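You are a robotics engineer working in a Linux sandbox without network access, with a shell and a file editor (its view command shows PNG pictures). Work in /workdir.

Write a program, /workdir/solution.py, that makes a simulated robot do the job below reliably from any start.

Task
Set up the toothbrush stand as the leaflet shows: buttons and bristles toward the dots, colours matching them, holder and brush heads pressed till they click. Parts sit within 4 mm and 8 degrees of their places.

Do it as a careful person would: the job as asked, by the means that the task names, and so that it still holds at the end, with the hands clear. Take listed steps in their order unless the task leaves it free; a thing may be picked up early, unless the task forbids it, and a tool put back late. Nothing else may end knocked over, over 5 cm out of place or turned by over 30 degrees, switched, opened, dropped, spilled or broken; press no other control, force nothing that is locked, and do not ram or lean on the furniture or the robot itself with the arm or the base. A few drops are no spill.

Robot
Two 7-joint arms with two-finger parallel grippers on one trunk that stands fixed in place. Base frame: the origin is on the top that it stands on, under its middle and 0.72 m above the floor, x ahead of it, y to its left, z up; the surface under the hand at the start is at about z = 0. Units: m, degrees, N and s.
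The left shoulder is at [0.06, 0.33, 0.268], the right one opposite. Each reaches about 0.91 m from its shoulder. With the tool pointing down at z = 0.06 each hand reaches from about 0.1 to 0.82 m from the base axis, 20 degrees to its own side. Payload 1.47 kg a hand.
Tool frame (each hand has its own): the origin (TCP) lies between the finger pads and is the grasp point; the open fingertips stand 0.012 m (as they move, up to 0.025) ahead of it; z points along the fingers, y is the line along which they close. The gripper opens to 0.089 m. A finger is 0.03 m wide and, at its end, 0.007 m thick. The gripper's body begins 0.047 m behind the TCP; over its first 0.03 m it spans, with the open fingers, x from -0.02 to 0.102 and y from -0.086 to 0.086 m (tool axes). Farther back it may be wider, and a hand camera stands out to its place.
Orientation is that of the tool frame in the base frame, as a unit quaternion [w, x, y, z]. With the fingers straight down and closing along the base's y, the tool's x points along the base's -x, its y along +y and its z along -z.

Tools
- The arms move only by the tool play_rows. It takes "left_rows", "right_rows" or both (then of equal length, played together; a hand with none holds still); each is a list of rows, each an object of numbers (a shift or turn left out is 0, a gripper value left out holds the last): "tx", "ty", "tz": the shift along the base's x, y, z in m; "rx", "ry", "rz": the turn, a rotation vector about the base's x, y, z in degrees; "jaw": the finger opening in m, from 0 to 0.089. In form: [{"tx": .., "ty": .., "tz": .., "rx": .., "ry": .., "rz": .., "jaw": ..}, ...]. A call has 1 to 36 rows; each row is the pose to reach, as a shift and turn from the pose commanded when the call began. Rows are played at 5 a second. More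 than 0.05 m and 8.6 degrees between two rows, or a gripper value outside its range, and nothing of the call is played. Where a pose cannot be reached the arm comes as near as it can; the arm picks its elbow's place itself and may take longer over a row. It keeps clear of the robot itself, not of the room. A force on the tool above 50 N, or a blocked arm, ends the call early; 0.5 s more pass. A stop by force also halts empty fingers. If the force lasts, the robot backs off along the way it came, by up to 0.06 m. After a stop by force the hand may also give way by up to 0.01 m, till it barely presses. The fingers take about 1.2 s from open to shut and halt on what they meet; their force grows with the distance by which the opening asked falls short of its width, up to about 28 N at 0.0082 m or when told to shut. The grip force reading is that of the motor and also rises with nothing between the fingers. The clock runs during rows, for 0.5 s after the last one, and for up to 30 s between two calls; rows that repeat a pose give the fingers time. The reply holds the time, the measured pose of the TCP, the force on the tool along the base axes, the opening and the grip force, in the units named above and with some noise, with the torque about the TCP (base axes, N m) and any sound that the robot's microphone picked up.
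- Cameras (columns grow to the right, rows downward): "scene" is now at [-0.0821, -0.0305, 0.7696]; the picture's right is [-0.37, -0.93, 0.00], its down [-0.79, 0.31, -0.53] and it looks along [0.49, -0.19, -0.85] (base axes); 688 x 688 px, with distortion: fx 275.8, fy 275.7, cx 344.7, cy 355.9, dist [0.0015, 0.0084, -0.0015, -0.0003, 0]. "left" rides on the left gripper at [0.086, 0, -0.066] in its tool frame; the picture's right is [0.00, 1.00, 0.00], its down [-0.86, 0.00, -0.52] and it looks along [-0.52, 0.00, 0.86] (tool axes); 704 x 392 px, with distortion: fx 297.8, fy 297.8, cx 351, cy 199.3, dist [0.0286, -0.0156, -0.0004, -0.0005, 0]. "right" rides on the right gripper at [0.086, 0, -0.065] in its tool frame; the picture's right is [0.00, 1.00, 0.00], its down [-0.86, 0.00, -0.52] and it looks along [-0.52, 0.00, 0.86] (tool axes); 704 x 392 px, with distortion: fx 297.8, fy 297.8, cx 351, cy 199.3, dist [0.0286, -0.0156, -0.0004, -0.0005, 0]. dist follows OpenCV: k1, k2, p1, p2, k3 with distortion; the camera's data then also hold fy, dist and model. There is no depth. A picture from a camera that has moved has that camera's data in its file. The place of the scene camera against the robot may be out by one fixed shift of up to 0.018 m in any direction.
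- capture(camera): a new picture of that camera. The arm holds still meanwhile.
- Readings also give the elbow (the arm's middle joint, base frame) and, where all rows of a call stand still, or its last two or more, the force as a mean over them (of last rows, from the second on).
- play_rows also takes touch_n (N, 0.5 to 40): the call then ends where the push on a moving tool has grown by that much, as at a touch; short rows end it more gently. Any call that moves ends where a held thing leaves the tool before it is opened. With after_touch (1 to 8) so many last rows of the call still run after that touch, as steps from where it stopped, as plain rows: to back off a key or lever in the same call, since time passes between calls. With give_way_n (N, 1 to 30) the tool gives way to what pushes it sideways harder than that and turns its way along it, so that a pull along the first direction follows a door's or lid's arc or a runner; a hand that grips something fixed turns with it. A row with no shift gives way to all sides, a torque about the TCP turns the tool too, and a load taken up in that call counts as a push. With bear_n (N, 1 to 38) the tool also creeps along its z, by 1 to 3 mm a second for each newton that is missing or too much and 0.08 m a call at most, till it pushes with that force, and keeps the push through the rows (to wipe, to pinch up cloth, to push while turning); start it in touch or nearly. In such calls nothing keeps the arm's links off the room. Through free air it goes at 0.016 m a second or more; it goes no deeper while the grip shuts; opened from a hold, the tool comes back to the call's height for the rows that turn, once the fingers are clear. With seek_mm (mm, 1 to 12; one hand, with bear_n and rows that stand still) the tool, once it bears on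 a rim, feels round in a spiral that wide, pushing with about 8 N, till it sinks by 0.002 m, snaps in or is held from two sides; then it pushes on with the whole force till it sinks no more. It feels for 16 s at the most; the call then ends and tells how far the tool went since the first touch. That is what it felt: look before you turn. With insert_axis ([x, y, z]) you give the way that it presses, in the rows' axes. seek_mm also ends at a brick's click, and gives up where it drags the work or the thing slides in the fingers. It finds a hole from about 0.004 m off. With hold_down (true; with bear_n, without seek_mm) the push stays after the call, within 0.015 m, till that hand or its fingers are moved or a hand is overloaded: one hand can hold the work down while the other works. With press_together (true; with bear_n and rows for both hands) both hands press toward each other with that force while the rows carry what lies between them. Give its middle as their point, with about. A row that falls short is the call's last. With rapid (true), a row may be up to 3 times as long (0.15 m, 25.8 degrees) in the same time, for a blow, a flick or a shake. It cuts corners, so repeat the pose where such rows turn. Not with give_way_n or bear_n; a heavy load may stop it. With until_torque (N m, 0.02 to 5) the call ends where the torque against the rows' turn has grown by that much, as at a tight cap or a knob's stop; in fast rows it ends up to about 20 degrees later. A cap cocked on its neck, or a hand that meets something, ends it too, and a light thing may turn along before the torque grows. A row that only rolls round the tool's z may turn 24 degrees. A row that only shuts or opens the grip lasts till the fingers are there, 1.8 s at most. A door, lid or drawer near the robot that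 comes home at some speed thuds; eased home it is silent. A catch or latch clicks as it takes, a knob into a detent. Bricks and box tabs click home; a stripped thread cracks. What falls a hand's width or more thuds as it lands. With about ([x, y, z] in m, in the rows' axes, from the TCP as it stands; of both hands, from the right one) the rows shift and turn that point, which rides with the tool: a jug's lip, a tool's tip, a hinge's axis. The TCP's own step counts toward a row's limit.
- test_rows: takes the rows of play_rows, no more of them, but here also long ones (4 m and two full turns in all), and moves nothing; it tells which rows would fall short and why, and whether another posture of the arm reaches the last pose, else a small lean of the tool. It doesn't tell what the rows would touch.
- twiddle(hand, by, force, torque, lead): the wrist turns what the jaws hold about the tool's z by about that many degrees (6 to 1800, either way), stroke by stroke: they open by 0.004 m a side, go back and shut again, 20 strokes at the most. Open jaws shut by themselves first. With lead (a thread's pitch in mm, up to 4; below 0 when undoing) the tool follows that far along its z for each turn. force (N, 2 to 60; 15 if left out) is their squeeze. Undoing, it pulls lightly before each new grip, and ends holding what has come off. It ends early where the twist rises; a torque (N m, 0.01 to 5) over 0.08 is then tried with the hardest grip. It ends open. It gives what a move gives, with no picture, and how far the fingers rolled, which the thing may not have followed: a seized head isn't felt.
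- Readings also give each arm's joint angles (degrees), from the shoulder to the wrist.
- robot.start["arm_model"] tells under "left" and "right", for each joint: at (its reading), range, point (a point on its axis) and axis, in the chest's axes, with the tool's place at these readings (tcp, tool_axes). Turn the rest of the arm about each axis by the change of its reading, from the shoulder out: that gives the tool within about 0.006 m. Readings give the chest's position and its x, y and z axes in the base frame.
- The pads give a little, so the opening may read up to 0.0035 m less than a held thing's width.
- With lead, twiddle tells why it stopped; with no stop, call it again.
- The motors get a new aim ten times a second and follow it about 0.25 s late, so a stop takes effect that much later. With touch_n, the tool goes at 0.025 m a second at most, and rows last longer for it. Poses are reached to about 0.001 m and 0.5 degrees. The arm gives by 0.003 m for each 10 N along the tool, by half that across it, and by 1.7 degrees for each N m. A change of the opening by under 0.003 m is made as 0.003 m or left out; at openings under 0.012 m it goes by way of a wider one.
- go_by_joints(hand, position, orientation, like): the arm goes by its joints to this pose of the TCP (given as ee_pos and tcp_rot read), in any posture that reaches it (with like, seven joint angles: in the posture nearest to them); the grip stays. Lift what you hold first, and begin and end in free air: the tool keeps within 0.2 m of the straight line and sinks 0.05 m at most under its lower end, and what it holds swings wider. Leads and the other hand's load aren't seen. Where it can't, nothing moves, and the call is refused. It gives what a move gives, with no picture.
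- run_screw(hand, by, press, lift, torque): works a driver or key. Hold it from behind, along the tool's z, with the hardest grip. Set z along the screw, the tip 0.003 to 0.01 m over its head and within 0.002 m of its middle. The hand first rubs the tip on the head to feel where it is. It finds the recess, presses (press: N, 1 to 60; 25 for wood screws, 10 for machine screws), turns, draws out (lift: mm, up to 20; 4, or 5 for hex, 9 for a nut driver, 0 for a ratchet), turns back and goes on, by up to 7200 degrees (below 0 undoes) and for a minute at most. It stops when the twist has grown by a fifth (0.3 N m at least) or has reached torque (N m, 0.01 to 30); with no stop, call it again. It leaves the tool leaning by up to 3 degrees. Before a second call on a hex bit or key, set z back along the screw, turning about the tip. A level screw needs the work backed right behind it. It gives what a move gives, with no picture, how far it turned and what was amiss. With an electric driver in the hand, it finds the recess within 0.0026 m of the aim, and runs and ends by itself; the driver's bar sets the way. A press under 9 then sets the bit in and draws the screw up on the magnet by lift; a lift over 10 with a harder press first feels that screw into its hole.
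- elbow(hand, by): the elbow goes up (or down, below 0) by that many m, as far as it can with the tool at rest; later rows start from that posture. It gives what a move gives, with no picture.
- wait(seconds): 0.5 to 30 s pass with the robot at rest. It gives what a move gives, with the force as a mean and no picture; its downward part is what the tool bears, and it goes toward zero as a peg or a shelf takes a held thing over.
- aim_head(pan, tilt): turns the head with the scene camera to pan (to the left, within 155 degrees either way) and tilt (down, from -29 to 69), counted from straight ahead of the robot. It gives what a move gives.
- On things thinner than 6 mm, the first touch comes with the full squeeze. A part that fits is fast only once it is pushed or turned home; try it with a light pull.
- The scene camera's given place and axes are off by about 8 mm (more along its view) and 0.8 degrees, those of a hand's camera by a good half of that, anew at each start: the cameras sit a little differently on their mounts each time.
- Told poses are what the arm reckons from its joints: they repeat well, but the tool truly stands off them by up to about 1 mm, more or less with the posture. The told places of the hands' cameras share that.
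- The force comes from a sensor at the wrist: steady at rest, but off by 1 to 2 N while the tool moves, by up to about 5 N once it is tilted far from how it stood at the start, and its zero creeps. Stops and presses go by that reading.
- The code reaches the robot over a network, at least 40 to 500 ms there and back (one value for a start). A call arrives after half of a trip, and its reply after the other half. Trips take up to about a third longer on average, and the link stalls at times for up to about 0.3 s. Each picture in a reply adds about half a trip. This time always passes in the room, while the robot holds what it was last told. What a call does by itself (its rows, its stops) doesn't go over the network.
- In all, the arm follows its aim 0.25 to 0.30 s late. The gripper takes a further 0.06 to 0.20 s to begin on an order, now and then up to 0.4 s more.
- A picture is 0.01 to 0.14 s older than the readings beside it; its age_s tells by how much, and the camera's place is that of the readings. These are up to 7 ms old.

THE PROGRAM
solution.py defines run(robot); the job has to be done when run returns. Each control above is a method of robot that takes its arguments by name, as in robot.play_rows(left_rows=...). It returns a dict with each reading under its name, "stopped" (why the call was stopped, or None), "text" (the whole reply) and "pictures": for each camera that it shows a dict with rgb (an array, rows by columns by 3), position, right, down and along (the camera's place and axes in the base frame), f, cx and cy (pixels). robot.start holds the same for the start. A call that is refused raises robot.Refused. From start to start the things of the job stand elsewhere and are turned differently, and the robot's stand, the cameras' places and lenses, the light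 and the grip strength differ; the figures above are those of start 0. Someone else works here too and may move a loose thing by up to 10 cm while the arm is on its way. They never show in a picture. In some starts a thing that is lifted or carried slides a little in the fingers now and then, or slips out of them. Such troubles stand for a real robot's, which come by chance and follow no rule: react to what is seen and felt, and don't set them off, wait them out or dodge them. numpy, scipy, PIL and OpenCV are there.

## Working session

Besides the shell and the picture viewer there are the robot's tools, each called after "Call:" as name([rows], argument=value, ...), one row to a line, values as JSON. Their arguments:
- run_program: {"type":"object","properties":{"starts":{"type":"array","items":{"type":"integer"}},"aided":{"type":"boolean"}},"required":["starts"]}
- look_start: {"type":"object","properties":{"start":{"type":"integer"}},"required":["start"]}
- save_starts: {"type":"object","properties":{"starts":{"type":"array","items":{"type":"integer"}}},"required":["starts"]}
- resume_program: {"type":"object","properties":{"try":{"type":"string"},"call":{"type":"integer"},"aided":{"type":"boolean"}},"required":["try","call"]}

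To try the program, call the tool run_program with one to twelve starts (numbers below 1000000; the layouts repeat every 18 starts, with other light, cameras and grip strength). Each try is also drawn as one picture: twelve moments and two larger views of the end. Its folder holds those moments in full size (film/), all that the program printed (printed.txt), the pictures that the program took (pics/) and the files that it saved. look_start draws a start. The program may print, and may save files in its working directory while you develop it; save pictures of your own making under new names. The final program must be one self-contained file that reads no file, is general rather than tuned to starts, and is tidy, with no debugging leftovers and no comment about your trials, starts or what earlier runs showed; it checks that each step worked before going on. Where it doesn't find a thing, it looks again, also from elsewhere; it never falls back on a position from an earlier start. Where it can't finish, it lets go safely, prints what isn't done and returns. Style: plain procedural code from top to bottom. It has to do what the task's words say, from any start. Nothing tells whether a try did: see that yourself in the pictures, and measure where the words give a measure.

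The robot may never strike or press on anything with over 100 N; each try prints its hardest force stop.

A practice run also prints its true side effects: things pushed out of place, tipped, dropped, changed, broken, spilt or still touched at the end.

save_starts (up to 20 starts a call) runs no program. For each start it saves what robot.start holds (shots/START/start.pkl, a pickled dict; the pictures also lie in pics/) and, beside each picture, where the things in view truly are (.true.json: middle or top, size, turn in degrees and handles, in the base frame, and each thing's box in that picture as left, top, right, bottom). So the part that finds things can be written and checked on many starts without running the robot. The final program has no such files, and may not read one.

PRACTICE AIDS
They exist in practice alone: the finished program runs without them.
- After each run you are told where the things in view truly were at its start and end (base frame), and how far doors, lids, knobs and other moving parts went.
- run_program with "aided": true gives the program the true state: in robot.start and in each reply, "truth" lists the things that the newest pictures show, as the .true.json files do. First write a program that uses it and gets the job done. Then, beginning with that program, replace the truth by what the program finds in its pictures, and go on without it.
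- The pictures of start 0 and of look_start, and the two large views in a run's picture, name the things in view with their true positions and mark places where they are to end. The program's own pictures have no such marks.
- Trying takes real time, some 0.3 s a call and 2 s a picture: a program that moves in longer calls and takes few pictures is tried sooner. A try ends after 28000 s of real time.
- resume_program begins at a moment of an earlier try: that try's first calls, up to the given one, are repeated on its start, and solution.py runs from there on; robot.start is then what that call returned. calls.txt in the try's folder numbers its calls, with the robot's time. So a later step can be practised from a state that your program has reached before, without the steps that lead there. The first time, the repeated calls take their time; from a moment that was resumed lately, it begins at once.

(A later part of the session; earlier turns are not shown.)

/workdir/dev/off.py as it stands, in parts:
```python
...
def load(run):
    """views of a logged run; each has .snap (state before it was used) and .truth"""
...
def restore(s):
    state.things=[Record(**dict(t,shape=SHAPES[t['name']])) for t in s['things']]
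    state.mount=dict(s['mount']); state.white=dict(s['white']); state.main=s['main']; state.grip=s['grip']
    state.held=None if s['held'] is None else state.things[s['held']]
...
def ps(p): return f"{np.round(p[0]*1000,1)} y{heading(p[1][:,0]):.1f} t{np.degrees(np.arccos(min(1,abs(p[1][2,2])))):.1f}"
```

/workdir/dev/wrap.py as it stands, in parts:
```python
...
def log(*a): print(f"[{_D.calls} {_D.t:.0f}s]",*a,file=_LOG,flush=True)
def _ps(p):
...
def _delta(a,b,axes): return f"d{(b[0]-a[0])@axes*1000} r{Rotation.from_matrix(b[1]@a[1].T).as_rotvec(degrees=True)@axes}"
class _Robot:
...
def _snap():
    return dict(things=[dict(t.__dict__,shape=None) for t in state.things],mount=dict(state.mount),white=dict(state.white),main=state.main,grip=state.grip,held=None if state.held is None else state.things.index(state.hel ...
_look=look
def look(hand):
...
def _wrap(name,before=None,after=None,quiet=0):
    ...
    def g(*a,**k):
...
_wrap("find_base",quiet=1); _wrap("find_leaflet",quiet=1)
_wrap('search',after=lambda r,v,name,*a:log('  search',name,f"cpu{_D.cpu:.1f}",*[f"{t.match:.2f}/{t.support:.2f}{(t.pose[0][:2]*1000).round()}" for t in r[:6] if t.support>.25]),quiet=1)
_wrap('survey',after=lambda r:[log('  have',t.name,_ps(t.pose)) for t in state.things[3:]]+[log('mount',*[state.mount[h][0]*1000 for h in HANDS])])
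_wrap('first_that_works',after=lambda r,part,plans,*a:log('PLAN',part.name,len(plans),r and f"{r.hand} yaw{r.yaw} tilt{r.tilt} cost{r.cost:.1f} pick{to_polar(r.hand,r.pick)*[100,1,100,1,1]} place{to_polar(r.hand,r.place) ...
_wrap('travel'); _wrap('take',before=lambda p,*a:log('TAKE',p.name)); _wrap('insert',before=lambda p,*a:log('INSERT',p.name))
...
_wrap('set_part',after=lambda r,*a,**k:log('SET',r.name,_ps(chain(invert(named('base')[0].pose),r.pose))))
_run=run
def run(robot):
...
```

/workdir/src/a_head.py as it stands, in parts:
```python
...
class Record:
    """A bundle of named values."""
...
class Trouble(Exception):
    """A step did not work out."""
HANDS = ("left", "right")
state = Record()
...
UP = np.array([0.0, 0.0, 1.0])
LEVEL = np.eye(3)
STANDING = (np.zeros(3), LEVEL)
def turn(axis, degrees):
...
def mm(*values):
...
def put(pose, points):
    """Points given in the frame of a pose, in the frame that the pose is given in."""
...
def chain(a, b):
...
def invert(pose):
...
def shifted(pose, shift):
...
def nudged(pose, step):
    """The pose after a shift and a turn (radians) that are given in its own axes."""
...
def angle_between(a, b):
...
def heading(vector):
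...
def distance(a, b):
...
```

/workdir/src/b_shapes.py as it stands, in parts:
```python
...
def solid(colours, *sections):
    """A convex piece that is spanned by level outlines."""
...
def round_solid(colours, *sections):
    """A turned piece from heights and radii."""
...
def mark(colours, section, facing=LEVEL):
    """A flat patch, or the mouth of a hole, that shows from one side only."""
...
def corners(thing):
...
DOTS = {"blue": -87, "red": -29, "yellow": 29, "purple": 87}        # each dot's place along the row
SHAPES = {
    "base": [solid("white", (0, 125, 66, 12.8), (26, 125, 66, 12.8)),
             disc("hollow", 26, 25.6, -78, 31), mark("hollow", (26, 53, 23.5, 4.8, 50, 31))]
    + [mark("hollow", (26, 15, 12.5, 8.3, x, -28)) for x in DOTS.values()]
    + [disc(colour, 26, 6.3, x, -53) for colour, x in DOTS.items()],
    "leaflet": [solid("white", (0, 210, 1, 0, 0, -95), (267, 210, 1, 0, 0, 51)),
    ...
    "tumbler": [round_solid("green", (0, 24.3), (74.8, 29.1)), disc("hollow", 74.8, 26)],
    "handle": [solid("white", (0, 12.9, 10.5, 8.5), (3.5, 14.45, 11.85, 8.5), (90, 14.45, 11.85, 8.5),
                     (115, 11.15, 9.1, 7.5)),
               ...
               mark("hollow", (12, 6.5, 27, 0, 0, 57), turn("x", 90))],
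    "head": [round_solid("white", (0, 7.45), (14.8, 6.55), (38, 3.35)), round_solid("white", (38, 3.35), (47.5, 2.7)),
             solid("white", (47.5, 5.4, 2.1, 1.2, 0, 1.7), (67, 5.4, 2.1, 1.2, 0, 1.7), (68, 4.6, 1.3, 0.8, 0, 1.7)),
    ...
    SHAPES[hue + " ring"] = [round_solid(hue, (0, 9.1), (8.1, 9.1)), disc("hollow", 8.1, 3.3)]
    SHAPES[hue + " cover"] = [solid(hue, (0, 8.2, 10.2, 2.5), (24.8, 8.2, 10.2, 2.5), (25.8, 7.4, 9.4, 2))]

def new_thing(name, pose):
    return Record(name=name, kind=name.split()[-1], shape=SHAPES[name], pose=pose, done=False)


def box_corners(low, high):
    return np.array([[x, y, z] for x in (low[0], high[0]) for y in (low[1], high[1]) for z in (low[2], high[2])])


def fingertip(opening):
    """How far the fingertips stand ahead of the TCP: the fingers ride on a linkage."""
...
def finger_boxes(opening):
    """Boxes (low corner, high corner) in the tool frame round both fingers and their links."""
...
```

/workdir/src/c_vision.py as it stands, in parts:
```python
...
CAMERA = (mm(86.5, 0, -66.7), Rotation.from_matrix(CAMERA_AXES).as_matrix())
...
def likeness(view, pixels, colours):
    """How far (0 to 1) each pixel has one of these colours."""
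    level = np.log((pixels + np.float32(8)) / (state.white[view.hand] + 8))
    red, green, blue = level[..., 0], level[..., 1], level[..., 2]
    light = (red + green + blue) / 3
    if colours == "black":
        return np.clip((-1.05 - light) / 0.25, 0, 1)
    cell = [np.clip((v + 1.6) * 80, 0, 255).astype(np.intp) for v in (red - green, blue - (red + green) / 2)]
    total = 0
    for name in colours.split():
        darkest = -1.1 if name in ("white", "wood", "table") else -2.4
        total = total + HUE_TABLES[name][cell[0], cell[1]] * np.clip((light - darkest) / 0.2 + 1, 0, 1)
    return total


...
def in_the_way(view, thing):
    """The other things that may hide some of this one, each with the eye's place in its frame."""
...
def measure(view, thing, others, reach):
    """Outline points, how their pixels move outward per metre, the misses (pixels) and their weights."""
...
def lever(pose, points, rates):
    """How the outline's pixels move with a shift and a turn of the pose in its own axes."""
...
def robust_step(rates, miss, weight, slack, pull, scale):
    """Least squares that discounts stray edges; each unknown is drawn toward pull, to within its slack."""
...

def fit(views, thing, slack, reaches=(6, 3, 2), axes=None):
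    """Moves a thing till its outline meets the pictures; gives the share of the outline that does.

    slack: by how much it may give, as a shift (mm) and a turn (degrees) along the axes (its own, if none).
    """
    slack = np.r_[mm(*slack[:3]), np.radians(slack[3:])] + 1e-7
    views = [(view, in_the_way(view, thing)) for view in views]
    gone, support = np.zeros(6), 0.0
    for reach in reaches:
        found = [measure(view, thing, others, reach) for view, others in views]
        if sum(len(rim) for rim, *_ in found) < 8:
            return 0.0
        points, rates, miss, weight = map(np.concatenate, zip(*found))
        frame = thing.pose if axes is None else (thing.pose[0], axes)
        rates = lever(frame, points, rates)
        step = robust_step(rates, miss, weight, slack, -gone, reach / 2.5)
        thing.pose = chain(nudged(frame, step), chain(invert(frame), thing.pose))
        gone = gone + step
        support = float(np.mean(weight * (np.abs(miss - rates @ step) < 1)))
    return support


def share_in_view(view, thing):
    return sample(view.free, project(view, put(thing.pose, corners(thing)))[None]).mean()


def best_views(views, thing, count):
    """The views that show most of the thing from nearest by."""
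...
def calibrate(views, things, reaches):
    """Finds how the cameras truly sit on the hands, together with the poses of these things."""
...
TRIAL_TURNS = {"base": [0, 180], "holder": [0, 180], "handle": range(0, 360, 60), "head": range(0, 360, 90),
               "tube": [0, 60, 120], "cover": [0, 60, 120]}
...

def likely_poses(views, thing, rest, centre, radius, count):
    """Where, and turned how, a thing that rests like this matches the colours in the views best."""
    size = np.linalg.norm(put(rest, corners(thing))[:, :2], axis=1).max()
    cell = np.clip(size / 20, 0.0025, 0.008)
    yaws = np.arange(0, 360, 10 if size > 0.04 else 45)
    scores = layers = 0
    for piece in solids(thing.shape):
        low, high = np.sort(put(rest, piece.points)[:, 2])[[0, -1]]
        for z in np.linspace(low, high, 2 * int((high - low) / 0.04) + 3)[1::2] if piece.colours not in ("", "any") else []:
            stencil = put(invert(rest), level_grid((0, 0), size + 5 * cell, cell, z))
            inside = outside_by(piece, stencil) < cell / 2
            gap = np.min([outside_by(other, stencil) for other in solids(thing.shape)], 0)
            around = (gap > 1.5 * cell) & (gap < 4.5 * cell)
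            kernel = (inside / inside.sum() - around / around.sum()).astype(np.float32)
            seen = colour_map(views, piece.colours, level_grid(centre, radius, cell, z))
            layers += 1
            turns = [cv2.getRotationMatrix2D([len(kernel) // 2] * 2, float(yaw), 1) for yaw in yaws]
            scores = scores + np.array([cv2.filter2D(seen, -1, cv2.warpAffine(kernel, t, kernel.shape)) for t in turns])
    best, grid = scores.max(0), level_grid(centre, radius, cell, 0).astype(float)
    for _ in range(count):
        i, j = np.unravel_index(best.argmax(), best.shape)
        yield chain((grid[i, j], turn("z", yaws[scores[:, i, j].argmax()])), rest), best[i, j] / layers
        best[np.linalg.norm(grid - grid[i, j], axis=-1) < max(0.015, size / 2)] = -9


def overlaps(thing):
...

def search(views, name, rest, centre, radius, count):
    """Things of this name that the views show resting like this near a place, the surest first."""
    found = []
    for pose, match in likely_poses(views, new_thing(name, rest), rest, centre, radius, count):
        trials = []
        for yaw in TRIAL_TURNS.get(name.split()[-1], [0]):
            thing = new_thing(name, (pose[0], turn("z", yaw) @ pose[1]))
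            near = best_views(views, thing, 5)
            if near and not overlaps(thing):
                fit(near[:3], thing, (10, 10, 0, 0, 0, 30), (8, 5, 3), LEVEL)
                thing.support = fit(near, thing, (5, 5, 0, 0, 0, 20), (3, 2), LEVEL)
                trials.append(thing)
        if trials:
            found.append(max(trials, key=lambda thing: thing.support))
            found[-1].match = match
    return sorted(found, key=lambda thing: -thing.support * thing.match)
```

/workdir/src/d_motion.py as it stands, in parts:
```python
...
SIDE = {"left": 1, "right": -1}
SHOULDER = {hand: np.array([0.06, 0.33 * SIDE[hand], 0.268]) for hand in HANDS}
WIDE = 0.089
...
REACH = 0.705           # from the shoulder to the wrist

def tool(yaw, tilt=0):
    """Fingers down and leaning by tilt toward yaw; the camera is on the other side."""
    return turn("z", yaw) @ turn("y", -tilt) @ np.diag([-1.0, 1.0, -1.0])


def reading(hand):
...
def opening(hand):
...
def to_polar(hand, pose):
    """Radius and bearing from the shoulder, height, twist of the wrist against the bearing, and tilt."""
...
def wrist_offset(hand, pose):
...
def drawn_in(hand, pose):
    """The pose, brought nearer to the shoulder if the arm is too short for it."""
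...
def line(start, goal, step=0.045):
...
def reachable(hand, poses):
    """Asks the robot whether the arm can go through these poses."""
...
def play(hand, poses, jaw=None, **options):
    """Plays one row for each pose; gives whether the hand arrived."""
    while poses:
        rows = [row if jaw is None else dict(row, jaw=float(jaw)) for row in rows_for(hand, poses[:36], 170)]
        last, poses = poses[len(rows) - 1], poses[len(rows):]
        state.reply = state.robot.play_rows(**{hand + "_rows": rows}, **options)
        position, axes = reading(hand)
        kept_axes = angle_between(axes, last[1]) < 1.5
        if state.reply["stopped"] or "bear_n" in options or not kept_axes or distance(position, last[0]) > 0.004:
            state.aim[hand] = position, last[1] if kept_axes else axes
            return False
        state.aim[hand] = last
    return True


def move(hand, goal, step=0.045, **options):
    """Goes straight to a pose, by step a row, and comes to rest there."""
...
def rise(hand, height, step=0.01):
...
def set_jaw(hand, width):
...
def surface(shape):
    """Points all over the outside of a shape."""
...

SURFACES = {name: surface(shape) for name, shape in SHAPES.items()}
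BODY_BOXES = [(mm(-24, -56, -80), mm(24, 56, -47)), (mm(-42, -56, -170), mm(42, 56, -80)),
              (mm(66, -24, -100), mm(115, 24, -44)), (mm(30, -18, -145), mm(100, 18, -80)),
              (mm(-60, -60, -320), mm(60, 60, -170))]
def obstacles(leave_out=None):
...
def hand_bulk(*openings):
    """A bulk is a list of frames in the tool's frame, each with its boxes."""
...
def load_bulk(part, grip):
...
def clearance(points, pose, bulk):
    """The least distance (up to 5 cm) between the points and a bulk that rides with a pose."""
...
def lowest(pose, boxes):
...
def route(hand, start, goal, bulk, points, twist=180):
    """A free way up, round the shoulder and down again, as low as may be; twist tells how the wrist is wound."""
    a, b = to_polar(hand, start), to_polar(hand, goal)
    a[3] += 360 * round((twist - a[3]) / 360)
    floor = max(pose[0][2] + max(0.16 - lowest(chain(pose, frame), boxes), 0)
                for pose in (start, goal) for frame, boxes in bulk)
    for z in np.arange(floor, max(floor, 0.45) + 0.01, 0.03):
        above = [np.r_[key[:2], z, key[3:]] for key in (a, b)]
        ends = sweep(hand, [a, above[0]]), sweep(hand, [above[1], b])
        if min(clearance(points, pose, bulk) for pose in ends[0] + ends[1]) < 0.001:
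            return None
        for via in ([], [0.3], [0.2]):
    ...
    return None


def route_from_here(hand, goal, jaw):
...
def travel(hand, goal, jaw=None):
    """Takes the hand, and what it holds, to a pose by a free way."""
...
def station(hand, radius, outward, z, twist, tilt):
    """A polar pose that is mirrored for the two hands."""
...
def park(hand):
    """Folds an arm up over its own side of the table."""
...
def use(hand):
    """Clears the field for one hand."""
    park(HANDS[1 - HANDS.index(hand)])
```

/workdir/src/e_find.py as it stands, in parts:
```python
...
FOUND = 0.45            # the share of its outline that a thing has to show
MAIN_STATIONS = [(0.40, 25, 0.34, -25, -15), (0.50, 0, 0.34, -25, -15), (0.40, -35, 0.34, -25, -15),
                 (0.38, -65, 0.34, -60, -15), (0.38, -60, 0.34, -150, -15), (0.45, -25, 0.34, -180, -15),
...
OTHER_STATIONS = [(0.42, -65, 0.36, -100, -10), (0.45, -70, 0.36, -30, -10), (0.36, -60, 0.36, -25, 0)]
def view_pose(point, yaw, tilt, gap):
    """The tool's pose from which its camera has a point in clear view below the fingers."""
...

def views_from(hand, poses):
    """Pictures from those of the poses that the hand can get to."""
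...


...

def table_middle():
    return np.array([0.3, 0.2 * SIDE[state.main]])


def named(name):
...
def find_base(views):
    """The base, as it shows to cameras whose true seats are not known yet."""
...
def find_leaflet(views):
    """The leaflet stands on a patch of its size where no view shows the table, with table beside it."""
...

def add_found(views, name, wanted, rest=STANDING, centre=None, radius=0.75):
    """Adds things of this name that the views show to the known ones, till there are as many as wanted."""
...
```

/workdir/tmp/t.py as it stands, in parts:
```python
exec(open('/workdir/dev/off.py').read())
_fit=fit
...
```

```bash
cd /workdir && python - <<'E'
p='src/b_shapes.py'; s=open(p).read()
a=s.index('    "handle": ['); b=s.index('    "head": [')
s=s[:a]+'''    "handle": [solid("white", *[(z, 14.6 * size, 12.1 * size, 99, 0, 0, 1.5)
                                for z, size in ((0, 0.86), (3.5, 1), (76, 1), (101, 0.93), (115, 0.735))]),
               round_solid("any", (115, 2.1), (139.3, 2.1), (140, 1.4)),
               mark("hollow", (12, 6.5, 27, 0, 0, 57), turn("x", 90))],
'''+s[b:]
s=s.replace("(0, 8.2, 10.2, 2.5), (24.8, 8.2, 10.2, 2.5), (25.8, 7.4, 9.4, 2))","(0, 8.2, 10.05, 3), (24.5, 8.2, 10.05, 3), (25.4, 7.3, 9.2, 3))")
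s=s.replace("shape=SHAPES[name], pose=pose, done=False)","shape=SHAPES[name], pose=pose, host=None)")
open(p,'w').write(s)

p='src/c_vision.py'; s=open(p).read()
s=s.replace('''darkest = -1.1 if name in ("white", "wood", "table") else -2.4''','''darkest = {"white": -1.35, "wood": -1.1, "table": -1.1}.get(name, -2.4)''')
a=s.index('def fit('); b=s.index('def share_in_view(')
s=s[:a]+'''def riders(thing):
    """The parts that have been set on a thing, and those on them."""
    return [found for part in state.things if part.host is thing for found in [part] + riders(part)]


def place(thing, pose):
    """Gives a thing a new pose; what has been set on it goes along."""
    change = chain(pose, invert(thing.pose))
    for member in [thing] + riders(thing):
        position, axes = chain(change, member.pose)
        member.pose = position, Rotation.from_matrix(axes).as_matrix()


def fit(views, thing, slack, reaches=(6, 3, 2), axes=None):
    """Moves a thing, with its riders, till the outline meets the pictures; gives the share of it that does.

    slack: by how much it may give, as a shift (mm) and a turn (degrees) along the axes (its own, if none).
    """
    slack = np.r_[mm(*slack[:3]), np.radians(slack[3:])] + 1e-7
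    sights = [(view, member, in_the_way(view, member)) for view in views for member in [thing] + riders(thing)]
    gone, support = np.zeros(6), 0.0
    for reach in reaches:
        found = [measure(*sight, reach) for sight in sights]
        if sum(len(rim) for rim, *_ in found) < 8:
            return 0.0
        points, rates, miss, weight = map(np.concatenate, zip(*found))
        frame = thing.pose if axes is None else (thing.pose[0], axes)
        rates = lever(frame, points, rates)
        step = robust_step(rates, miss, weight, slack, -gone, reach / 2.5)
        place(thing, chain(nudged(frame, step), chain(invert(frame), thing.pose)))
        gone = gone + step
        support = float(np.mean(weight * (np.abs(miss - rates @ step) < 1)))
    return support


def refit(views, thing, slack, least, shifts=()):
    """Brings a thing's pose up to date, if the pictures show at least this share of its outline near there."""
    before, trials = thing.pose, []
    for shift, reaches in [(0, (3, 2, 2))] + [(shift, (9, 5, 3, 2)) for shift in shifts]:
        place(thing, shifted(before, shift))
        trials.append((fit(views, thing, slack, reaches, LEVEL) - 0.03 * len(reaches[3:]), thing.pose))
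        if trials[-1][0] > 0.85:
            break
    support, pose = max(trials, key=lambda trial: trial[0])
    place(thing, pose if support > least else before)
    return support > least


'''+s[b:]
open(p,'w').write(s)

p='src/d_motion.py'; s=open(p).read()
s=s.replace('''SURFACES = {name: surface(shape) for name, shape in SHAPES.items()}
''','''SURFACES = {name: surface(shape) for name, shape in SHAPES.items()}
SURFACES["leaflet"] *= [1.03, 1.08, 1.03]
''')
s=s.replace("for pose in ends[0] + ends[1]) < 0.001:","for pose in ends[1]) < 0.001:")
s=s.replace('''        state.reply = state.robot.play_rows(**{hand + "_rows": rows}, **options)
''','''        state.reply = state.robot.play_rows(**{hand + "_rows": rows}, **options)
        state.heard += str(state.reply.get("heard", ""))
''')
open(p,'w').write(s)
E
grep -n "def travel" -A 12 src/d_motion.py
```

```text
197:def travel(hand, goal, jaw=None):
198-    """Takes the hand, and what it holds, to a pose by a free way."""
199-    way = route_from_here(hand, goal, opening(hand) if jaw is None else jaw)
200-    if way is None or not reachable(hand, way):
201-        raise Trouble("there is no free way for the %s hand" % hand)
202-    poses = [pose for a, b in zip(way, way[1:]) for pose in line(a, b, 0.049)]
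203-    if not play(hand, poses + [goal] * 3, jaw):
204-        raise Trouble("the %s hand was stopped on its way" % hand)
205-
206-
207-def station(hand, radius, outward, z, twist, tilt):
208-    """A polar pose that is mirrored for the two hands."""
209-    return from_polar(hand, radius, SIDE[hand] * outward, z, SIDE[hand] * twist, tilt)
```

```bash
cd /workdir && python - <<'E'
p='src/b_shapes.py'; s=open(p).read()
s=s.replace('''def box_corners(low, high):''','''def middle(thing):
    return put(thing.pose, (corners(thing).min(0) + corners(thing).max(0)) / 2)


def resting(name, side):
    """How a thing comes to lie, centred on the origin, when it falls on one of its sides."""
    points = corners(new_thing(name, STANDING))
    centre = (points.min(0) + points.max(0)) / 2
    leans = [turn("y", lean) @ side for lean in np.arange(-12, 12.1, 0.5)]
    axes = min(leans, key=lambda axes: -((points - centre) @ axes[2]).min())
    return -axes @ centre - UP * ((points - centre) @ axes[2]).min(), axes


def on_side(*rolls):
    return [turn("y", 90) @ turn("z", roll) for roll in rolls]


UPSIDE_DOWN = [turn("y", 180)]
SIDES = {"holder": on_side(90, 270) + UPSIDE_DOWN, "tube": on_side(90), "timer": on_side(0),
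         "tumbler": on_side(0) + UPSIDE_DOWN, "handle": on_side(0, 90, 180, 270), "head": on_side(0, 180, 270),
         "ring": on_side(0), "cover": on_side(0, 90) + UPSIDE_DOWN}


def fallen_poses(name):
    return [resting(name, side) for side in SIDES.get(name.split()[-1], [])]


def box_corners(low, high):''')
s=s.replace('''(25.4, 7.3, 9.2, 3))]''','''(25.4, 7.3, 9.2, 3)),
                              mark("hollow", (0, 7, 8.8, 2), turn("x", 180))]''')
open(p,'w').write(s)

p='src/c_vision.py'; s=open(p).read()
s=s.replace('''yield chain((grid[i, j], turn("z", yaws[scores[:, i, j].argmax()])), rest), best[i, j] / layers''','''yield (grid[i, j], turn("z", yaws[scores[:, i, j].argmax()])), best[i, j] / layers''')
s=s.replace("def likely_poses(","def likely_spots(")
a=s.index('def search(')
s=s[:a]+'''def search(views, name, rest, centre, radius, count):
    """Things of this name that the views show resting like this near a place, the surest first."""
    found = []
    turns = TRIAL_TURNS.get(name.split()[-1], [0]) if abs(rest[1][2, 2]) > 0.9 else [0, 180]
    for spot, match in likely_spots(views, new_thing(name, rest), rest, centre, radius, count):
        trials = []
        for yaw in turns if match > 0.1 else []:
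            thing = new_thing(name, chain((spot[0], turn("z", yaw) @ spot[1]), rest))
            near = best_views(views, thing, 5)
            if near and not overlaps(thing):
                fit(near[:3], thing, (10, 10, 0, 0, 0, 30), (8, 5, 3), LEVEL)
                thing.support = fit(near, thing, (5, 5, 0, 0, 0, 20), (3, 2), LEVEL)
                trials.append(thing)
        if trials:
            found.append(max(trials, key=lambda thing: thing.support))
            found[-1].match = match
    return found
'''
s=s.replace('''"""Things of this name that the views show resting like this near a place, the surest first."""''','''"""Things of this name that the views may show resting like this near a place."""''')
open(p,'w').write(s)

p='src/e_find.py'; s=open(p).read()
s=s.replace("likely_poses","likely_spots")
a=s.index('def views_from('); b=s.index('def table_middle(')
s=s[:a]+'''def views_from(hand, poses, most=99):
    """Pictures from those of the poses that the hand can get to."""
    use(hand)
    views = []
    for pose in poses:
        try:
            if len(views) < most:
                travel(hand, pose, WIDE)
                views.append(look(hand))
        except Trouble:
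            continue
    return views


def views_round(point, most=3, gap=0.35):
    views = []
    for hand in sorted(HANDS, key=lambda hand: abs(distance(point, SHOULDER[hand]) - 0.45) - 0.25 * (hand == state.main)):
        bearing = heading(point - SHOULDER[hand])
        poses = [view_pose(point, bearing + SIDE[hand] * twist, -15, gap) for twist in (290, 200, 110, 30, 155, 245)]
        if len(views) < most:
            views += views_from(hand, [drawn_in(hand, pose) for pose in poses], most - len(views))
    return views


def table_views(hand):
    return views_from(hand, [station(hand, *key) for key in (MAIN_STATIONS if hand == state.main else OTHER_STATIONS)])


'''+s[b:]
a=s.index('def add_found(')
s=s[:a]+'''def missing():
    return [name for name, count in WANTED.items() if len(named(name)) < count]


def places_for(name, centre, radius, fallen):
    """The ways in which a thing may rest, each with the middle and the radius of where it may."""
    floors = [(0, centre, radius)]
    if name.split()[-1] in ("ring", "head") or fallen:
        floors += [(corners(thing)[:, 2].max(), thing.pose[0], 0.13) for thing in named("rack") + named("base") * fallen]
    rests = [STANDING] + fallen_poses(name) * fallen
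    return [(shifted(rest, UP * z), middle_at, within) for rest in rests for z, middle_at, within in floors]


def find_things(views, centre, radius, fallen):
    """Adds those of the missing things that the views show to the known ones, the surest first."""
    for name in missing():
        count = WANTED[name] - len(named(name)) + 3
        found = [thing for where in places_for(name, centre, radius, fallen) for thing in search(views, name, *where, count)]
        for thing in sorted(found, key=lambda thing: -thing.support ** 2 * thing.match):
            if name in missing() and thing.support > FOUND and thing.match > 0.25 and not overlaps(thing):
                state.things.append(thing)


def review(views):
    """Forgets the loose things that the views don't show where they were."""
    for thing in [thing for thing in state.things if thing.name in WANTED and thing.host is None]:
        near = [view for view in best_views(views, thing, 3) if share_in_view(view, thing) > 0.9]
        if len(near) > 1 and not refit(near, thing, (2, 2, 0, 0, 0, 1), 0.3):
            state.things.remove(thing)


def look_again(point):
    """Looks round a place, and then over the whole table, till all things are accounted for."""
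    views = views_round(point * [1, 1, 0])
    base = named("base")[0]
    near = best_views(views, base, 3)
    if near and not refit(near, base, (2, 2, 0, 0, 0, 1), FOUND):
        follow_base(views + views_round(base.pose[0]))
    review(views)
    find_things(views, point, 0.3, True)
    for hand in (state.main, other_hand(state.main)):
        if missing():
            views += table_views(hand)
            review(views)
            find_things(views, table_middle(), 0.75, True)


def follow_base(views):
    """Finds the base where it has been moved to, with all that is on it."""
    base = named("base")[0]
    before, trials = base.pose, []
    for spot, _ in list(likely_spots(views, base, STANDING, before[0], 0.25, 4)):
        for yaw in (0, 180):
            place(base, (spot[0], turn("z", yaw) @ spot[1]))
            trials.append((fit(best_views(views, base, 3), base, (20, 20, 0, 0, 0, 10), (16, 10, 6, 3, 2)), base.pose))
    support, pose = max(trials, key=lambda trial: trial[0])
    place(base, pose if support > FOUND else before)


def survey():
    """Looks over the table with both hands and finds everything on it."""
    views = table_views(state.main)
    base = find_base(views)
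    if base is None:
        raise Trouble("the base is not to be seen")
    state.things.append(base)
    calibrate(views, [base], (14, 10, 6, 3, 2))
    state.things.append(find_leaflet(views))
    views += views_round(base.pose[0], 4) + table_views(other_hand(state.main))
    calibrate(views, [base], (14, 10, 6, 3, 2))
    find_things(views, table_middle(), 0.75, False)
    calibrate(views, [thing for thing in state.things if thing.kind in ("base", "rack", "holder", "handle")], (3, 2))
    state.survey = views
'''
s=s.replace('''MAIN_STATIONS =''','''WANTED = {"rack": 1, "holder": 1, "tumbler": 1, "tube": 1, "timer": 1, "handle": 4, "head": 4,
          **{colour + kind: 1 for colour in DOTS for kind in (" cover", " ring")}}
MAIN_STATIONS =''')
open(p,'w').write(s)

p='src/d_motion.py'; s=open(p).read()
s=s.replace('''    park(HANDS[1 - HANDS.index(hand)])''','''    park(other_hand(hand))
    state.hand = hand''').replace('''def tool(yaw, tilt=0):''','''def other_hand(hand):
    return HANDS[1 - HANDS.index(hand)]


def tool(yaw, tilt=0):''')
open(p,'w').write(s)
E
cat > src/f_job.py <<'E'

# ---------------------------------------------------------------- choosing a grasp

ANY_YAW = range(0, 360, 15)

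# For each kind of part: the hand's yaws round it with the part's width there, the height of the
# fingertips on it, and the turns that leave it looking the same. Lengths in mm.
GRASPS = {
    "holder": ({0: 46, 180: 46}, 24, [0]),
    "tube": ({0: 11, 180: 11}, 86, [0, 180]),
    "timer": ({yaw: 22.6 for yaw in ANY_YAW}, 52, ANY_YAW),
    "tumbler": ({yaw: 58 for yaw in ANY_YAW}, 54, ANY_YAW),
    "handle": ({0: 23.7, 90: 28.7, 180: 23.7, 270: 28.7}, 82, [0]),
    "ring": ({yaw: 18.2 for yaw in ANY_YAW}, 1.2, ANY_YAW),
    "head": ({90: 10.8, 270: 10.8}, 22, [0]),
    "cover": ({0: 20.1, 90: 16.4, 180: 20.1, 270: 16.4}, 8, [0, 180]),
}
TILTS = (0, 12, -12, 24, -24, 36, -36)
PLAY = 0.014            # by how much the fingers open wider than a part
SQUEEZE = 0.009         # by how much they are told to shut narrower
HOVER = 0.014           # how far above its seat a part is looked at


def grasp_pose(part, yaw, tilt):
    """The tool's pose in the frame of a part that it holds."""
    widths, height, _ = GRASPS[part.kind]
    slope = (part.pose[1] @ tool(yaw, tilt))[2, 0]
    pad = np.array([np.clip(-0.046 * slope, -0.011, 0.011), 0, fingertip(widths[yaw] / 1000) - 0.004])
    pose = mm(0, 0, height + 4) - tool(yaw, tilt) @ pad, tool(yaw, tilt)
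    floor = put(part.pose, corners(part))[:, 2].min()
    sunk = floor + 0.001 - lowest(chain(part.pose, pose), finger_boxes(widths[yaw] / 1000))
    return shifted(pose, UP @ part.pose[1] * max(sunk, 0))


def standoff(part, pose):
    """How far above a grasp the fingers are clear of the part."""
    return max(put(part.pose, corners(part))[:, 2].max() + 0.012 - lowest(pose, finger_boxes(0.03)), 0.03)


def strain(hand, pose):
    """How awkward a pose is for the arm; infinite where it is out of the question."""
    wrist, (_, bearing, _, twist, _) = wrist_offset(hand, pose), to_polar(hand, pose)
    outward, across, up = turn("z", -bearing) @ wrist
    stretch, fold = np.linalg.norm(wrist), np.linalg.norm([max(outward - 0.05, 0), across / 2, up])
    if stretch > REACH or fold < 0.13 or outward < 0.08 or not 22 < twist < 338:
        return np.inf
    return (abs(twist - 180) / 160) ** 4 + 40 * max(0.18 - fold, 0) + 25 * max(stretch - 0.67, 0)


def crowding(points, pose, width):
    """How tight it is for the hand to come down to a pose; infinite where there is no room."""
    points, bulk = points[np.linalg.norm(points[:, :2] - pose[0][:2], axis=1) < 0.3], hand_bulk(width + PLAY)
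    if lowest(pose, BODY_BOXES) < 0.006:
        return np.inf
    room = 0.05
    for lift in np.arange(0, 0.26, 0.025):
        points = points[points[:, 2] > lowest(pose, bulk[0][1]) + lift - 0.012]
        room = min(room, clearance(points, shifted(pose, UP * lift), bulk))
        if room < 0.0025:
            return np.inf
    return 3 * max(1 - room / 0.012, 0) ** 2


def options(hand, part, goals):
    """The ways in which a hand could take a part and set it at one of the goals, the best first."""
    points, widths = obstacles(part), GRASPS[part.kind][0]
    found, costs = [], {}

    def cost_at(pose, width):
        key = tuple(np.r_[pose[0], pose[1].ravel()].round(4))
        if key not in costs:
            costs[key] = strain(hand, pose) + strain(hand, shifted(pose, UP * 0.04)) / 10
            costs[key] += crowding(points, pose, width / 1000) if costs[key] < np.inf else 0
        return costs[key]

    for tilt in TILTS:
        if sum(plan.cost < abs(tilt) / 10 for plan in found) > 20:
            break
        for yaw, width in widths.items():
            grasp = grasp_pose(part, yaw, tilt)
            pick = chain(part.pose, grasp)
            first = cost_at(pick, width) + abs(tilt) / 10 + 2 * part.failures.count((hand, yaw, tilt))
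            for goal in goals if first < np.inf else []:
                put_at = chain(goal, grasp)
                spin = abs(to_polar(hand, put_at)[3] - to_polar(hand, pick)[3])
                cost = first + cost_at(put_at, width) + spin / 360
                if cost < np.inf:
                    found.append(Record(cost=cost, hand=hand, part=part, yaw=yaw, tilt=tilt, width=width / 1000,
                                        goal=goal, pick=pick, place=put_at))
    return sorted(found, key=lambda plan: plan.cost)


def first_that_works(plans, lift):
    """The first of the plans that the robot says it can follow; lift is the height of the approach to the goal."""
    failed = []
    for plan in plans:
        if len(failed) >= 12:
            break
        if any(angle_between(plan.pick[1], other.pick[1]) + angle_between(plan.place[1], other.place[1]) < 20
               and other.tilt == plan.tilt and other.part is plan.part for other in failed):
            continue
        use(plan.hand)
        above = shifted(plan.pick, UP * standoff(plan.part, plan.pick))
        bulk = hand_bulk(plan.width) + load_bulk(plan.part, chain(invert(plan.pick), plan.part.pose))
        there = route_from_here(plan.hand, above, plan.width + PLAY)
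        onward = there and route(plan.hand, above, shifted(plan.place, UP * lift), bulk, obstacles(plan.part))
        if onward and reachable(plan.hand, there[::3] + [above, plan.pick] + onward[::2] + [plan.place]):
            return plan
        failed.append(plan)
    return None


def seat_pose(seat):
    return chain(seat.host.part.pose, (seat.mouth - UP * seat.depth, LEVEL))


def seat_goals(seat):
    return [chain(seat_pose(seat), (np.zeros(3), turn("z", yaw))) for yaw in GRASPS[seat.name.split()[-1]][2]]


def loose(name):
    return [thing for thing in named(name) if thing.host is None]


def plan_for(seat):
    """The best way to take a loose part straight to its seat."""
    for hand in (state.main, other_hand(state.main)):
        plans = [plan for part in loose(seat.name) for plan in options(hand, part, seat_goals(seat))]
        plan = first_that_works(sorted(plans, key=lambda plan: plan.cost), seat.depth + HOVER)
        if plan:
            return plan
    return None


# ---------------------------------------------------------------- taking and setting down

ROUND_ABOUT = [mm(0, 0, 0), mm(4, 0, 0), mm(-4, 0, 0), mm(0, 4, 0), mm(0, -4, 0)]
SEARCH_STEPS = [(0, 0), (0, 0), (1.3, 0), (-1.3, 0), (0, 1.3), (0, -1.3), (2.5, 0), (-2.5, 0)]


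def gripping(hand):
    return state.held is not None and opening(hand) > state.squeeze + 0.002


def take(plan):
    hand, part = plan.hand, plan.part
    part.failures.append((hand, plan.yaw, plan.tilt))
    travel(hand, shifted(plan.pick, UP * standoff(part, plan.pick)), plan.width + PLAY)
    yaw_slack = 0 if part.kind in ("handle", "head") else 5
    if not refit([look(hand)], part, (4, 4, 0.2, 0, 0, yaw_slack), FOUND, ROUND_ABOUT):
        state.things.remove(part)
        raise Trouble("the %s is not where it was" % part.name)
    pick = chain(part.pose, grasp_pose(part, plan.yaw, plan.tilt))
    move(hand, shifted(pick, UP * standoff(part, pick)))
    if not move(hand, pick, 0.005, touch_n=5) and distance(reading(hand)[0], pick[0]) > 0.002:
        raise Trouble("the fingers met something above the %s" % part.name)
    state.squeeze = plan.width - SQUEEZE
    set_jaw(hand, state.squeeze)
    if abs(opening(hand) + 0.001 - plan.width) > 0.004:
        raise Trouble("the fingers missed the %s" % part.name)
    grip = chain(invert(reading(hand)), part.pose)
    state.held, state.grip = part, (grip[0] * [1, 0, 1], grip[1])
    rise(hand, 0.03, 0.006)
    see_grip(look(hand))


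def see_grip(view):
    """Measures how the held part sits between the fingers."""
    part = state.held
    if not gripping(view.hand):
        raise Trouble("the %s slipped out of the fingers" % part.name)
    trials = []
    for sag, slack, doubt in ((0, (0.3, 0.3, 0.3, 0.1, 0.15, 0.1), 0), (0.002, (2, 0.3, 4, 0.3, 5, 0.3), 0.12),
                              (0.007, (2, 0.3, 4, 0.3, 5, 0.3), 0.15)):
        part.pose = shifted(chain(view.tool, state.grip), -UP * sag)
        trials.append((fit([view], part, slack, (8, 4, 2, 2) if sag else (3, 2, 2), view.tool[1]) - doubt, part.pose))
    part.pose = max(trials, key=lambda trial: trial[0])[1]
    state.grip = chain(invert(view.tool), part.pose)


def release(hand):
    part = state.held
    set_jaw(hand, opening(hand) + PLAY)
    state.held = None
    rise(hand, standoff(part, reading(hand)))


def line_up(hand, goal):
    """Comes down to a pose, and makes up for the arm's own error by its reading."""
    aim = goal
    for _ in range(3):
        play(hand, line(state.aim[hand], shifted(aim, UP * 0.008), 0.004))
        if not move(hand, aim, 0.003, touch_n=4):
            return
        miss = (goal[0] - reading(hand)[0]) * [1, 1, 0]
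        if np.linalg.norm(miss) < 0.00045:
            return
        if _ < 2:
            aim = shifted(aim, miss * 0.8)


def lower(hand, home, force):
    """Lowers the hand till it is held up with this force; gives how far above home it ends."""
    for _ in range(2):
        before = reading(hand)[0][2]
        goal = np.r_[state.aim[hand][0][:2], home[0][2] - 0.002 - 0.0004 * force], state.aim[hand][1]
        move(hand, goal, 0.0015, touch_n=force)
        if reading(hand)[0][2] < home[0][2] + 0.001 or reading(hand)[0][2] > before - 0.001:
            break
    return reading(hand)[0][2] - home[0][2]


def insert(plan, seat):
    hand, part, base = plan.hand, plan.part, named("base")[0]
    turned = chain(invert(seat_pose(seat)), plan.goal)
    if len(GRASPS[part.kind][2]) > 2:
        turned = turned[0], turn("z", heading((seat_pose(seat)[1].T @ plan.place[1] @ state.grip[1])[:, 0]))

    def home():
        return chain(chain(seat_pose(seat), turned), invert(state.grip))

    travel(hand, shifted(home(), UP * (seat.depth + HOVER + 0.02)))
    for across in SEARCH_STEPS:
        move(hand, shifted(home(), UP * (seat.depth + HOVER)), 0.005, touch_n=4)
        view = look(hand)
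        see_grip(view)
        if not refit([view], base, (1.5, 1.5, 0.5, 0.1, 0.1, 0.3), 0.3, ROUND_ABOUT[:1]):
            raise Trouble("the base is not where it was")
        for handle in named("handle"):
            if seat.host.part in [handle] + riders(handle):
                refit([view], handle, (0.5, 0.5, 0.1, 0.15, 0.15, 0), 0.2)
        line_up(hand, shifted(home(), home()[1] @ mm(*across, 0) * [1, 1, 0] + UP * (seat.depth + 0.002)))
        left = lower(hand, home(), 5)
        if left < seat.depth - 0.0035:
            break
    else:
        raise Trouble("the %s doesn't go into its seat" % part.name)
    state.heard = ""
    for force in (22, 30, 38) if seat.clicks else ():
        if "snap" not in state.heard:
            lower(hand, home(), force)
    part.pose = chain(seat_pose(seat), turned)
    release(hand)
    if not refit([look(hand)], part, (0.5, 0.5, 1, 0.3, 0.3, 0), 0.25) or seat.clicks and "snap" not in state.heard:
        raise Trouble("the %s is not home" % part.name)
    seat.part, part.host = part, seat.host.part


def recover():
    """Frees the hand after a mishap and finds out how things stand."""
    hand = state.hand
    where = reading(hand)[0]
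    if gripping(hand):
        raise Trouble("cannot set down yet")
    if state.held:
        state.things.remove(state.held)
    state.held = None
    set_jaw(hand, opening(hand) + PLAY)
    rise(hand, 0.06)
    look_again(where)


def fill(seat):
    for _ in range(4):
        try:
            if not loose(seat.name):
                look_again(np.r_[table_middle(), 0])
            plan = plan_for(seat)
            if plan is None:
                print("no plan for the", seat.name)
                return
            take(plan)
            insert(plan, seat)
            return
        except Trouble as trouble:
            print(trouble)
            recover()


def all_seats():
    """The places to be filled, in the leaflet's order: each has its mouth (mm) on its host, and its depth."""
    def seat(name, host, mouth, depth, clicks=False):
        return Record(name=name, host=host, mouth=mm(*mouth), depth=depth / 1000, clicks=clicks, part=None)

    base = Record(part=named("base")[0])
    holder = seat("holder", base, (50, 31, 26), 14, True)
    seats = [holder, seat("tube", holder, (-22, 0, 36), 22), seat("timer", holder, (28, 0, 36), 28),
             seat("tumbler", base, (-78, 31, 26), 10)]
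    handles = [seat("handle", base, (x, -28, 26), 18) for x in DOTS.values()]
    rings = [seat(colour + " ring", handle, (0, 0, 140), 25) for colour, handle in zip(DOTS, handles)]
    heads = [seat("head", handle, (0, 0, 140), 17, True) for handle in handles]
    covers = [seat(colour + " cover", head, (0, -3.5, 68), 24) for colour, head in zip(DOTS, heads)]
    return seats + handles + rings + heads + covers


def begin(robot):
    state.robot, state.reply, state.heard = robot, robot.start, ""
    state.aim = {hand: reading(hand) for hand in HANDS}
    state.mount = {hand: CAMERA for hand in HANDS}
    state.tables = {hand: [] for hand in HANDS}
    state.white = {hand: np.full(3, 200, np.float32) for hand in HANDS}
    state.main = state.hand = "left" if robot.start["head pan, tilt"][0] > 0 else "right"
    state.held = state.grip = None
    state.things = [new_thing("post", STANDING)]
    state.things += [new_thing("pedestal", (SHOULDER[hand] * [1, 1, 0], LEVEL)) for hand in HANDS]


def run(robot):
    begin(robot)
    survey()
    for seat in all_seats():
        if seat.host.part:
            fill(seat)
    views_round(named("base")[0].pose[0] + UP * 0.1)
    park(state.main)
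E
python - <<'E'
import re
p='/workdir/src/b_shapes.py'; s=open(p).read()
s=s.replace("pose=pose, host=None)","pose=pose, host=None, failures=[])"); open(p,'w').write(s)
p='/workdir/src/f_job.py'; s=open(p).read()
s=s.replace('[holder, seat("tube", holder, (-22, 0, 36), 22), seat("timer", holder, (28, 0, 36), 28),','[holder, seat("timer", holder, (28, 0, 36), 28), seat("tube", holder, (-22, 0, 36), 22),'); open(p,'w').write(s)
p='/workdir/dev/wrap.py'; s=open(p).read()
s=s.replace("things=[dict(t.__dict__,shape=None) for t in state.things]","things=[dict(t.__dict__,shape=None,host=None if t.host is None else state.things.index(t.host)) for t in state.things]")
a=s.index("_wrap('first_that_works'"); b=s.index("_run=run")
s=s[:a]+'''_wrap('first_that_works',after=lambda r,plans,*a:log('PLAN',plans and plans[0].part.name,len(plans),r and f"{r.hand} yaw{r.yaw} tilt{r.tilt} cost{r.cost:.1f} pick{to_polar(r.hand,r.pick)*[100,1,100,1,1]} place{to_polar(r.hand,r.place)*[100,1,100,1,1]}"))
_wrap('travel'); _wrap('take',before=lambda p,*a:log('TAKE',p.part.name,_ps(p.part.pose))); _wrap('insert',before=lambda p,*a:log('INSERT',p.part.name),after=lambda r,p,*a:log('SET',p.part.name,_ps(chain(invert(named('base')[0].pose),p.part.pose))))
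_wrap('line_up',before=lambda h,g,*a:log('  goal',g[0]*1000),after=lambda r,h,g,*a:log('  lined',_delta(g,reading(h),g[1])))
_wrap('lower',after=lambda r,h,g,f:log(f'  LOWER {f}N left {r*1000:.1f} side',(reading(h)[0]-g[0])[:2]*1000,state.heard))
_wrap('see_grip',before=lambda v:setattr(_D,'g',state.grip),after=lambda r,v:log('  GRIP',_delta(_D.g,state.grip,LEVEL)))
_wrap('recover',before=lambda:log('RECOVER')); _wrap('look_again',after=lambda r,p:log('LOOKED missing',missing()))
_wrap('review',quiet=1,after=lambda r,v:log('  review: missing',missing()))
_wrap('find_things',after=lambda r,*a:log('  found; missing',missing()))
'''+s[b:]
s=s.replace("lambda r,v,name,*a:log('  search',name,","lambda r,v,name,rest,*a:any(t.support>.3 for t in r) and log('  search',name,_ps(rest),")
open(p,'w').write(s)
p='/workdir/dev/off.py'; s=open(p).read()
s=s.replace("    state.mount=dict(s['mount']); state.white=dict(s['white']); state.main=s['main']; state.grip","    for t in state.things: t.host=None if getattr(t,'host',None) is None else state.things[t.host]; t.failures=[]\n    state.mount=dict(s['mount']); state.white=dict(s['white']); state.main=s['main']; state.grip")
open(p,'w').write(s)
E
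dev/build.sh dev; cat > tmp/t2.py <<'E'
import sys,time; sys.path.insert(0,'dev')
from off import *
V=load('013_start1')[:15]; restore(V[7].snap)
base=find_base(V[:8]); state.things.append(base)
calibrate(V[:8],[base],(14,10,6,3,2))
state.things.append(find_leaflet(V[:8]))
calibrate(V,[base],(14,10,6,3,2))
t=time.time(); find_things(V,table_middle(),.75,False); print(time.time()-t,missing())
for t in state.things[5:]: print(t.name,ps(t.pose),round(t.support,2),round(t.match,2))
for n in SIDES:
    n={'ring':'red ring','cover':'red cover'}.get(n,n); print(n,[(np.round(p[0]*1000),np.round(p[1][2],2)) for p in fallen_poses(n)])
for s in all_seats()[:8]:
    if s.host.part:
        t=time.time(); o=[options('left',p,seat_goals(s)) for p in loose(s.name)]; print(s.name,[len(x) for x in o],round(time.time()-t,1))
E
python tmp/t2.py
```

```text
1330 solution.py
33.21214294433594 []
rack [558.7 366.    0. ] y-131.3 t0.0 0.85 0.75
holder [149.1 226.5   0. ] y140.0 t0.0 0.93 0.48
tumbler [313.1 349.1  -0. ] y0.1 t0.0 0.9 0.43
tube [250.1 -33.3   0. ] y47.2 t0.0 0.64 0.3
timer [289.7 -81.9   0. ] y-0.2 t0.0 0.87 0.59
handle [271.5  58.7  -0. ] y-139.1 t0.0 0.96 0.46
handle [169.  -30.2  -0. ] y-98.1 t0.0 0.97 0.42
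handle [202.2  50.1  -0. ] y-116.8 t0.0 0.91 0.48
handle [110.4  17.5   0. ] y-108.9 t0.0 0.91 0.32
head [562.3 324.2   8. ] y-133.8 t0.0 0.71 0.42
head [525.5 282.2   8. ] y-132.2 t0.0 0.72 0.38
head [636.6 409.    8. ] y-132.1 t0.0 0.62 0.44
head [599.4 366.3   8. ] y-99.9 t0.0 0.6 0.41
blue cover [376.9 578.4  -0. ] y144.6 t0.0 0.82 0.74
blue ring [642.9 551.2  -0. ] y-13.7 t0.0 0.87 0.74
red cover [470.5 461.4   0. ] y51.3 t0.0 0.91 0.79
red ring [494.5 422.2  -0. ] y9.0 t0.0 0.94 0.89
yellow cover [509.3 646.6   0. ] y129.4 t0.0 0.94 0.72
yellow ring [663.7 329.1   0. ] y10.9 t0.0 0.86 0.73
purple cover [724.4 323.8   0. ] y98.7 t0.0 0.89 0.69
purple ring [616.5 445.1   8. ] y-9.7 t0.0 0.95 0.81
holder [(array([-18.,   0.,  23.]), array([-0.,  1.,  0.])), (array([-18.,   0.,  23.]), array([ 0., -1.,  0.])), (array([-0.,  0., 36.]), array([-0.,  0., -1.]))]
tube [(array([-55.,   0.,  19.]), array([-0.  ,  0.99, -0.16]))]
timer [(array([-38.,   0.,  11.]), array([-1.,  0.,  0.]))]
tumbler [(array([-37.,   0.,  24.]), array([-1.  ,  0.  ,  0.06])), (array([-0.,  0., 75.]), array([-0.,  0., -1.]))]
handle [(array([-70.,   0.,  15.]), array([-1.,  0.,  0.])), (array([-70.,   0.,  12.]), array([-0.,  1.,  0.])), (array([-70.,   0.,  15.]), array([1., 0., 0.])), (array([-70.,   0.,  12.]), array([ 0., -1.,  0.]))]
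head [(array([-34.,   2.,   8.]), array([-1.  ,  0.  , -0.03])), (array([-34.,  -2.,   8.]), array([ 1.  ,  0.  , -0.03])), (array([-34.,  -0.,   7.]), array([ 0.  , -1.  , -0.05]))]
red ring [(array([-4.,  0.,  9.]), array([-1.,  0.,  0.]))]
red cover [(array([-13.,   0.,   8.]), array([-1.,  0.,  0.])), (array([-13.,   0.,  10.]), array([-0.,  1.,  0.])), (array([-0.,  0., 25.]), array([-0.,  0., -1.]))]
holder [2] 0.0
tumbler [399] 0.3
handle [11, 15, 12, 16] 1.1
handle [11, 15, 12, 16] 1.1
handle [15, 20, 19, 20] 1.2
handle [15, 20, 20, 20] 1.2
```

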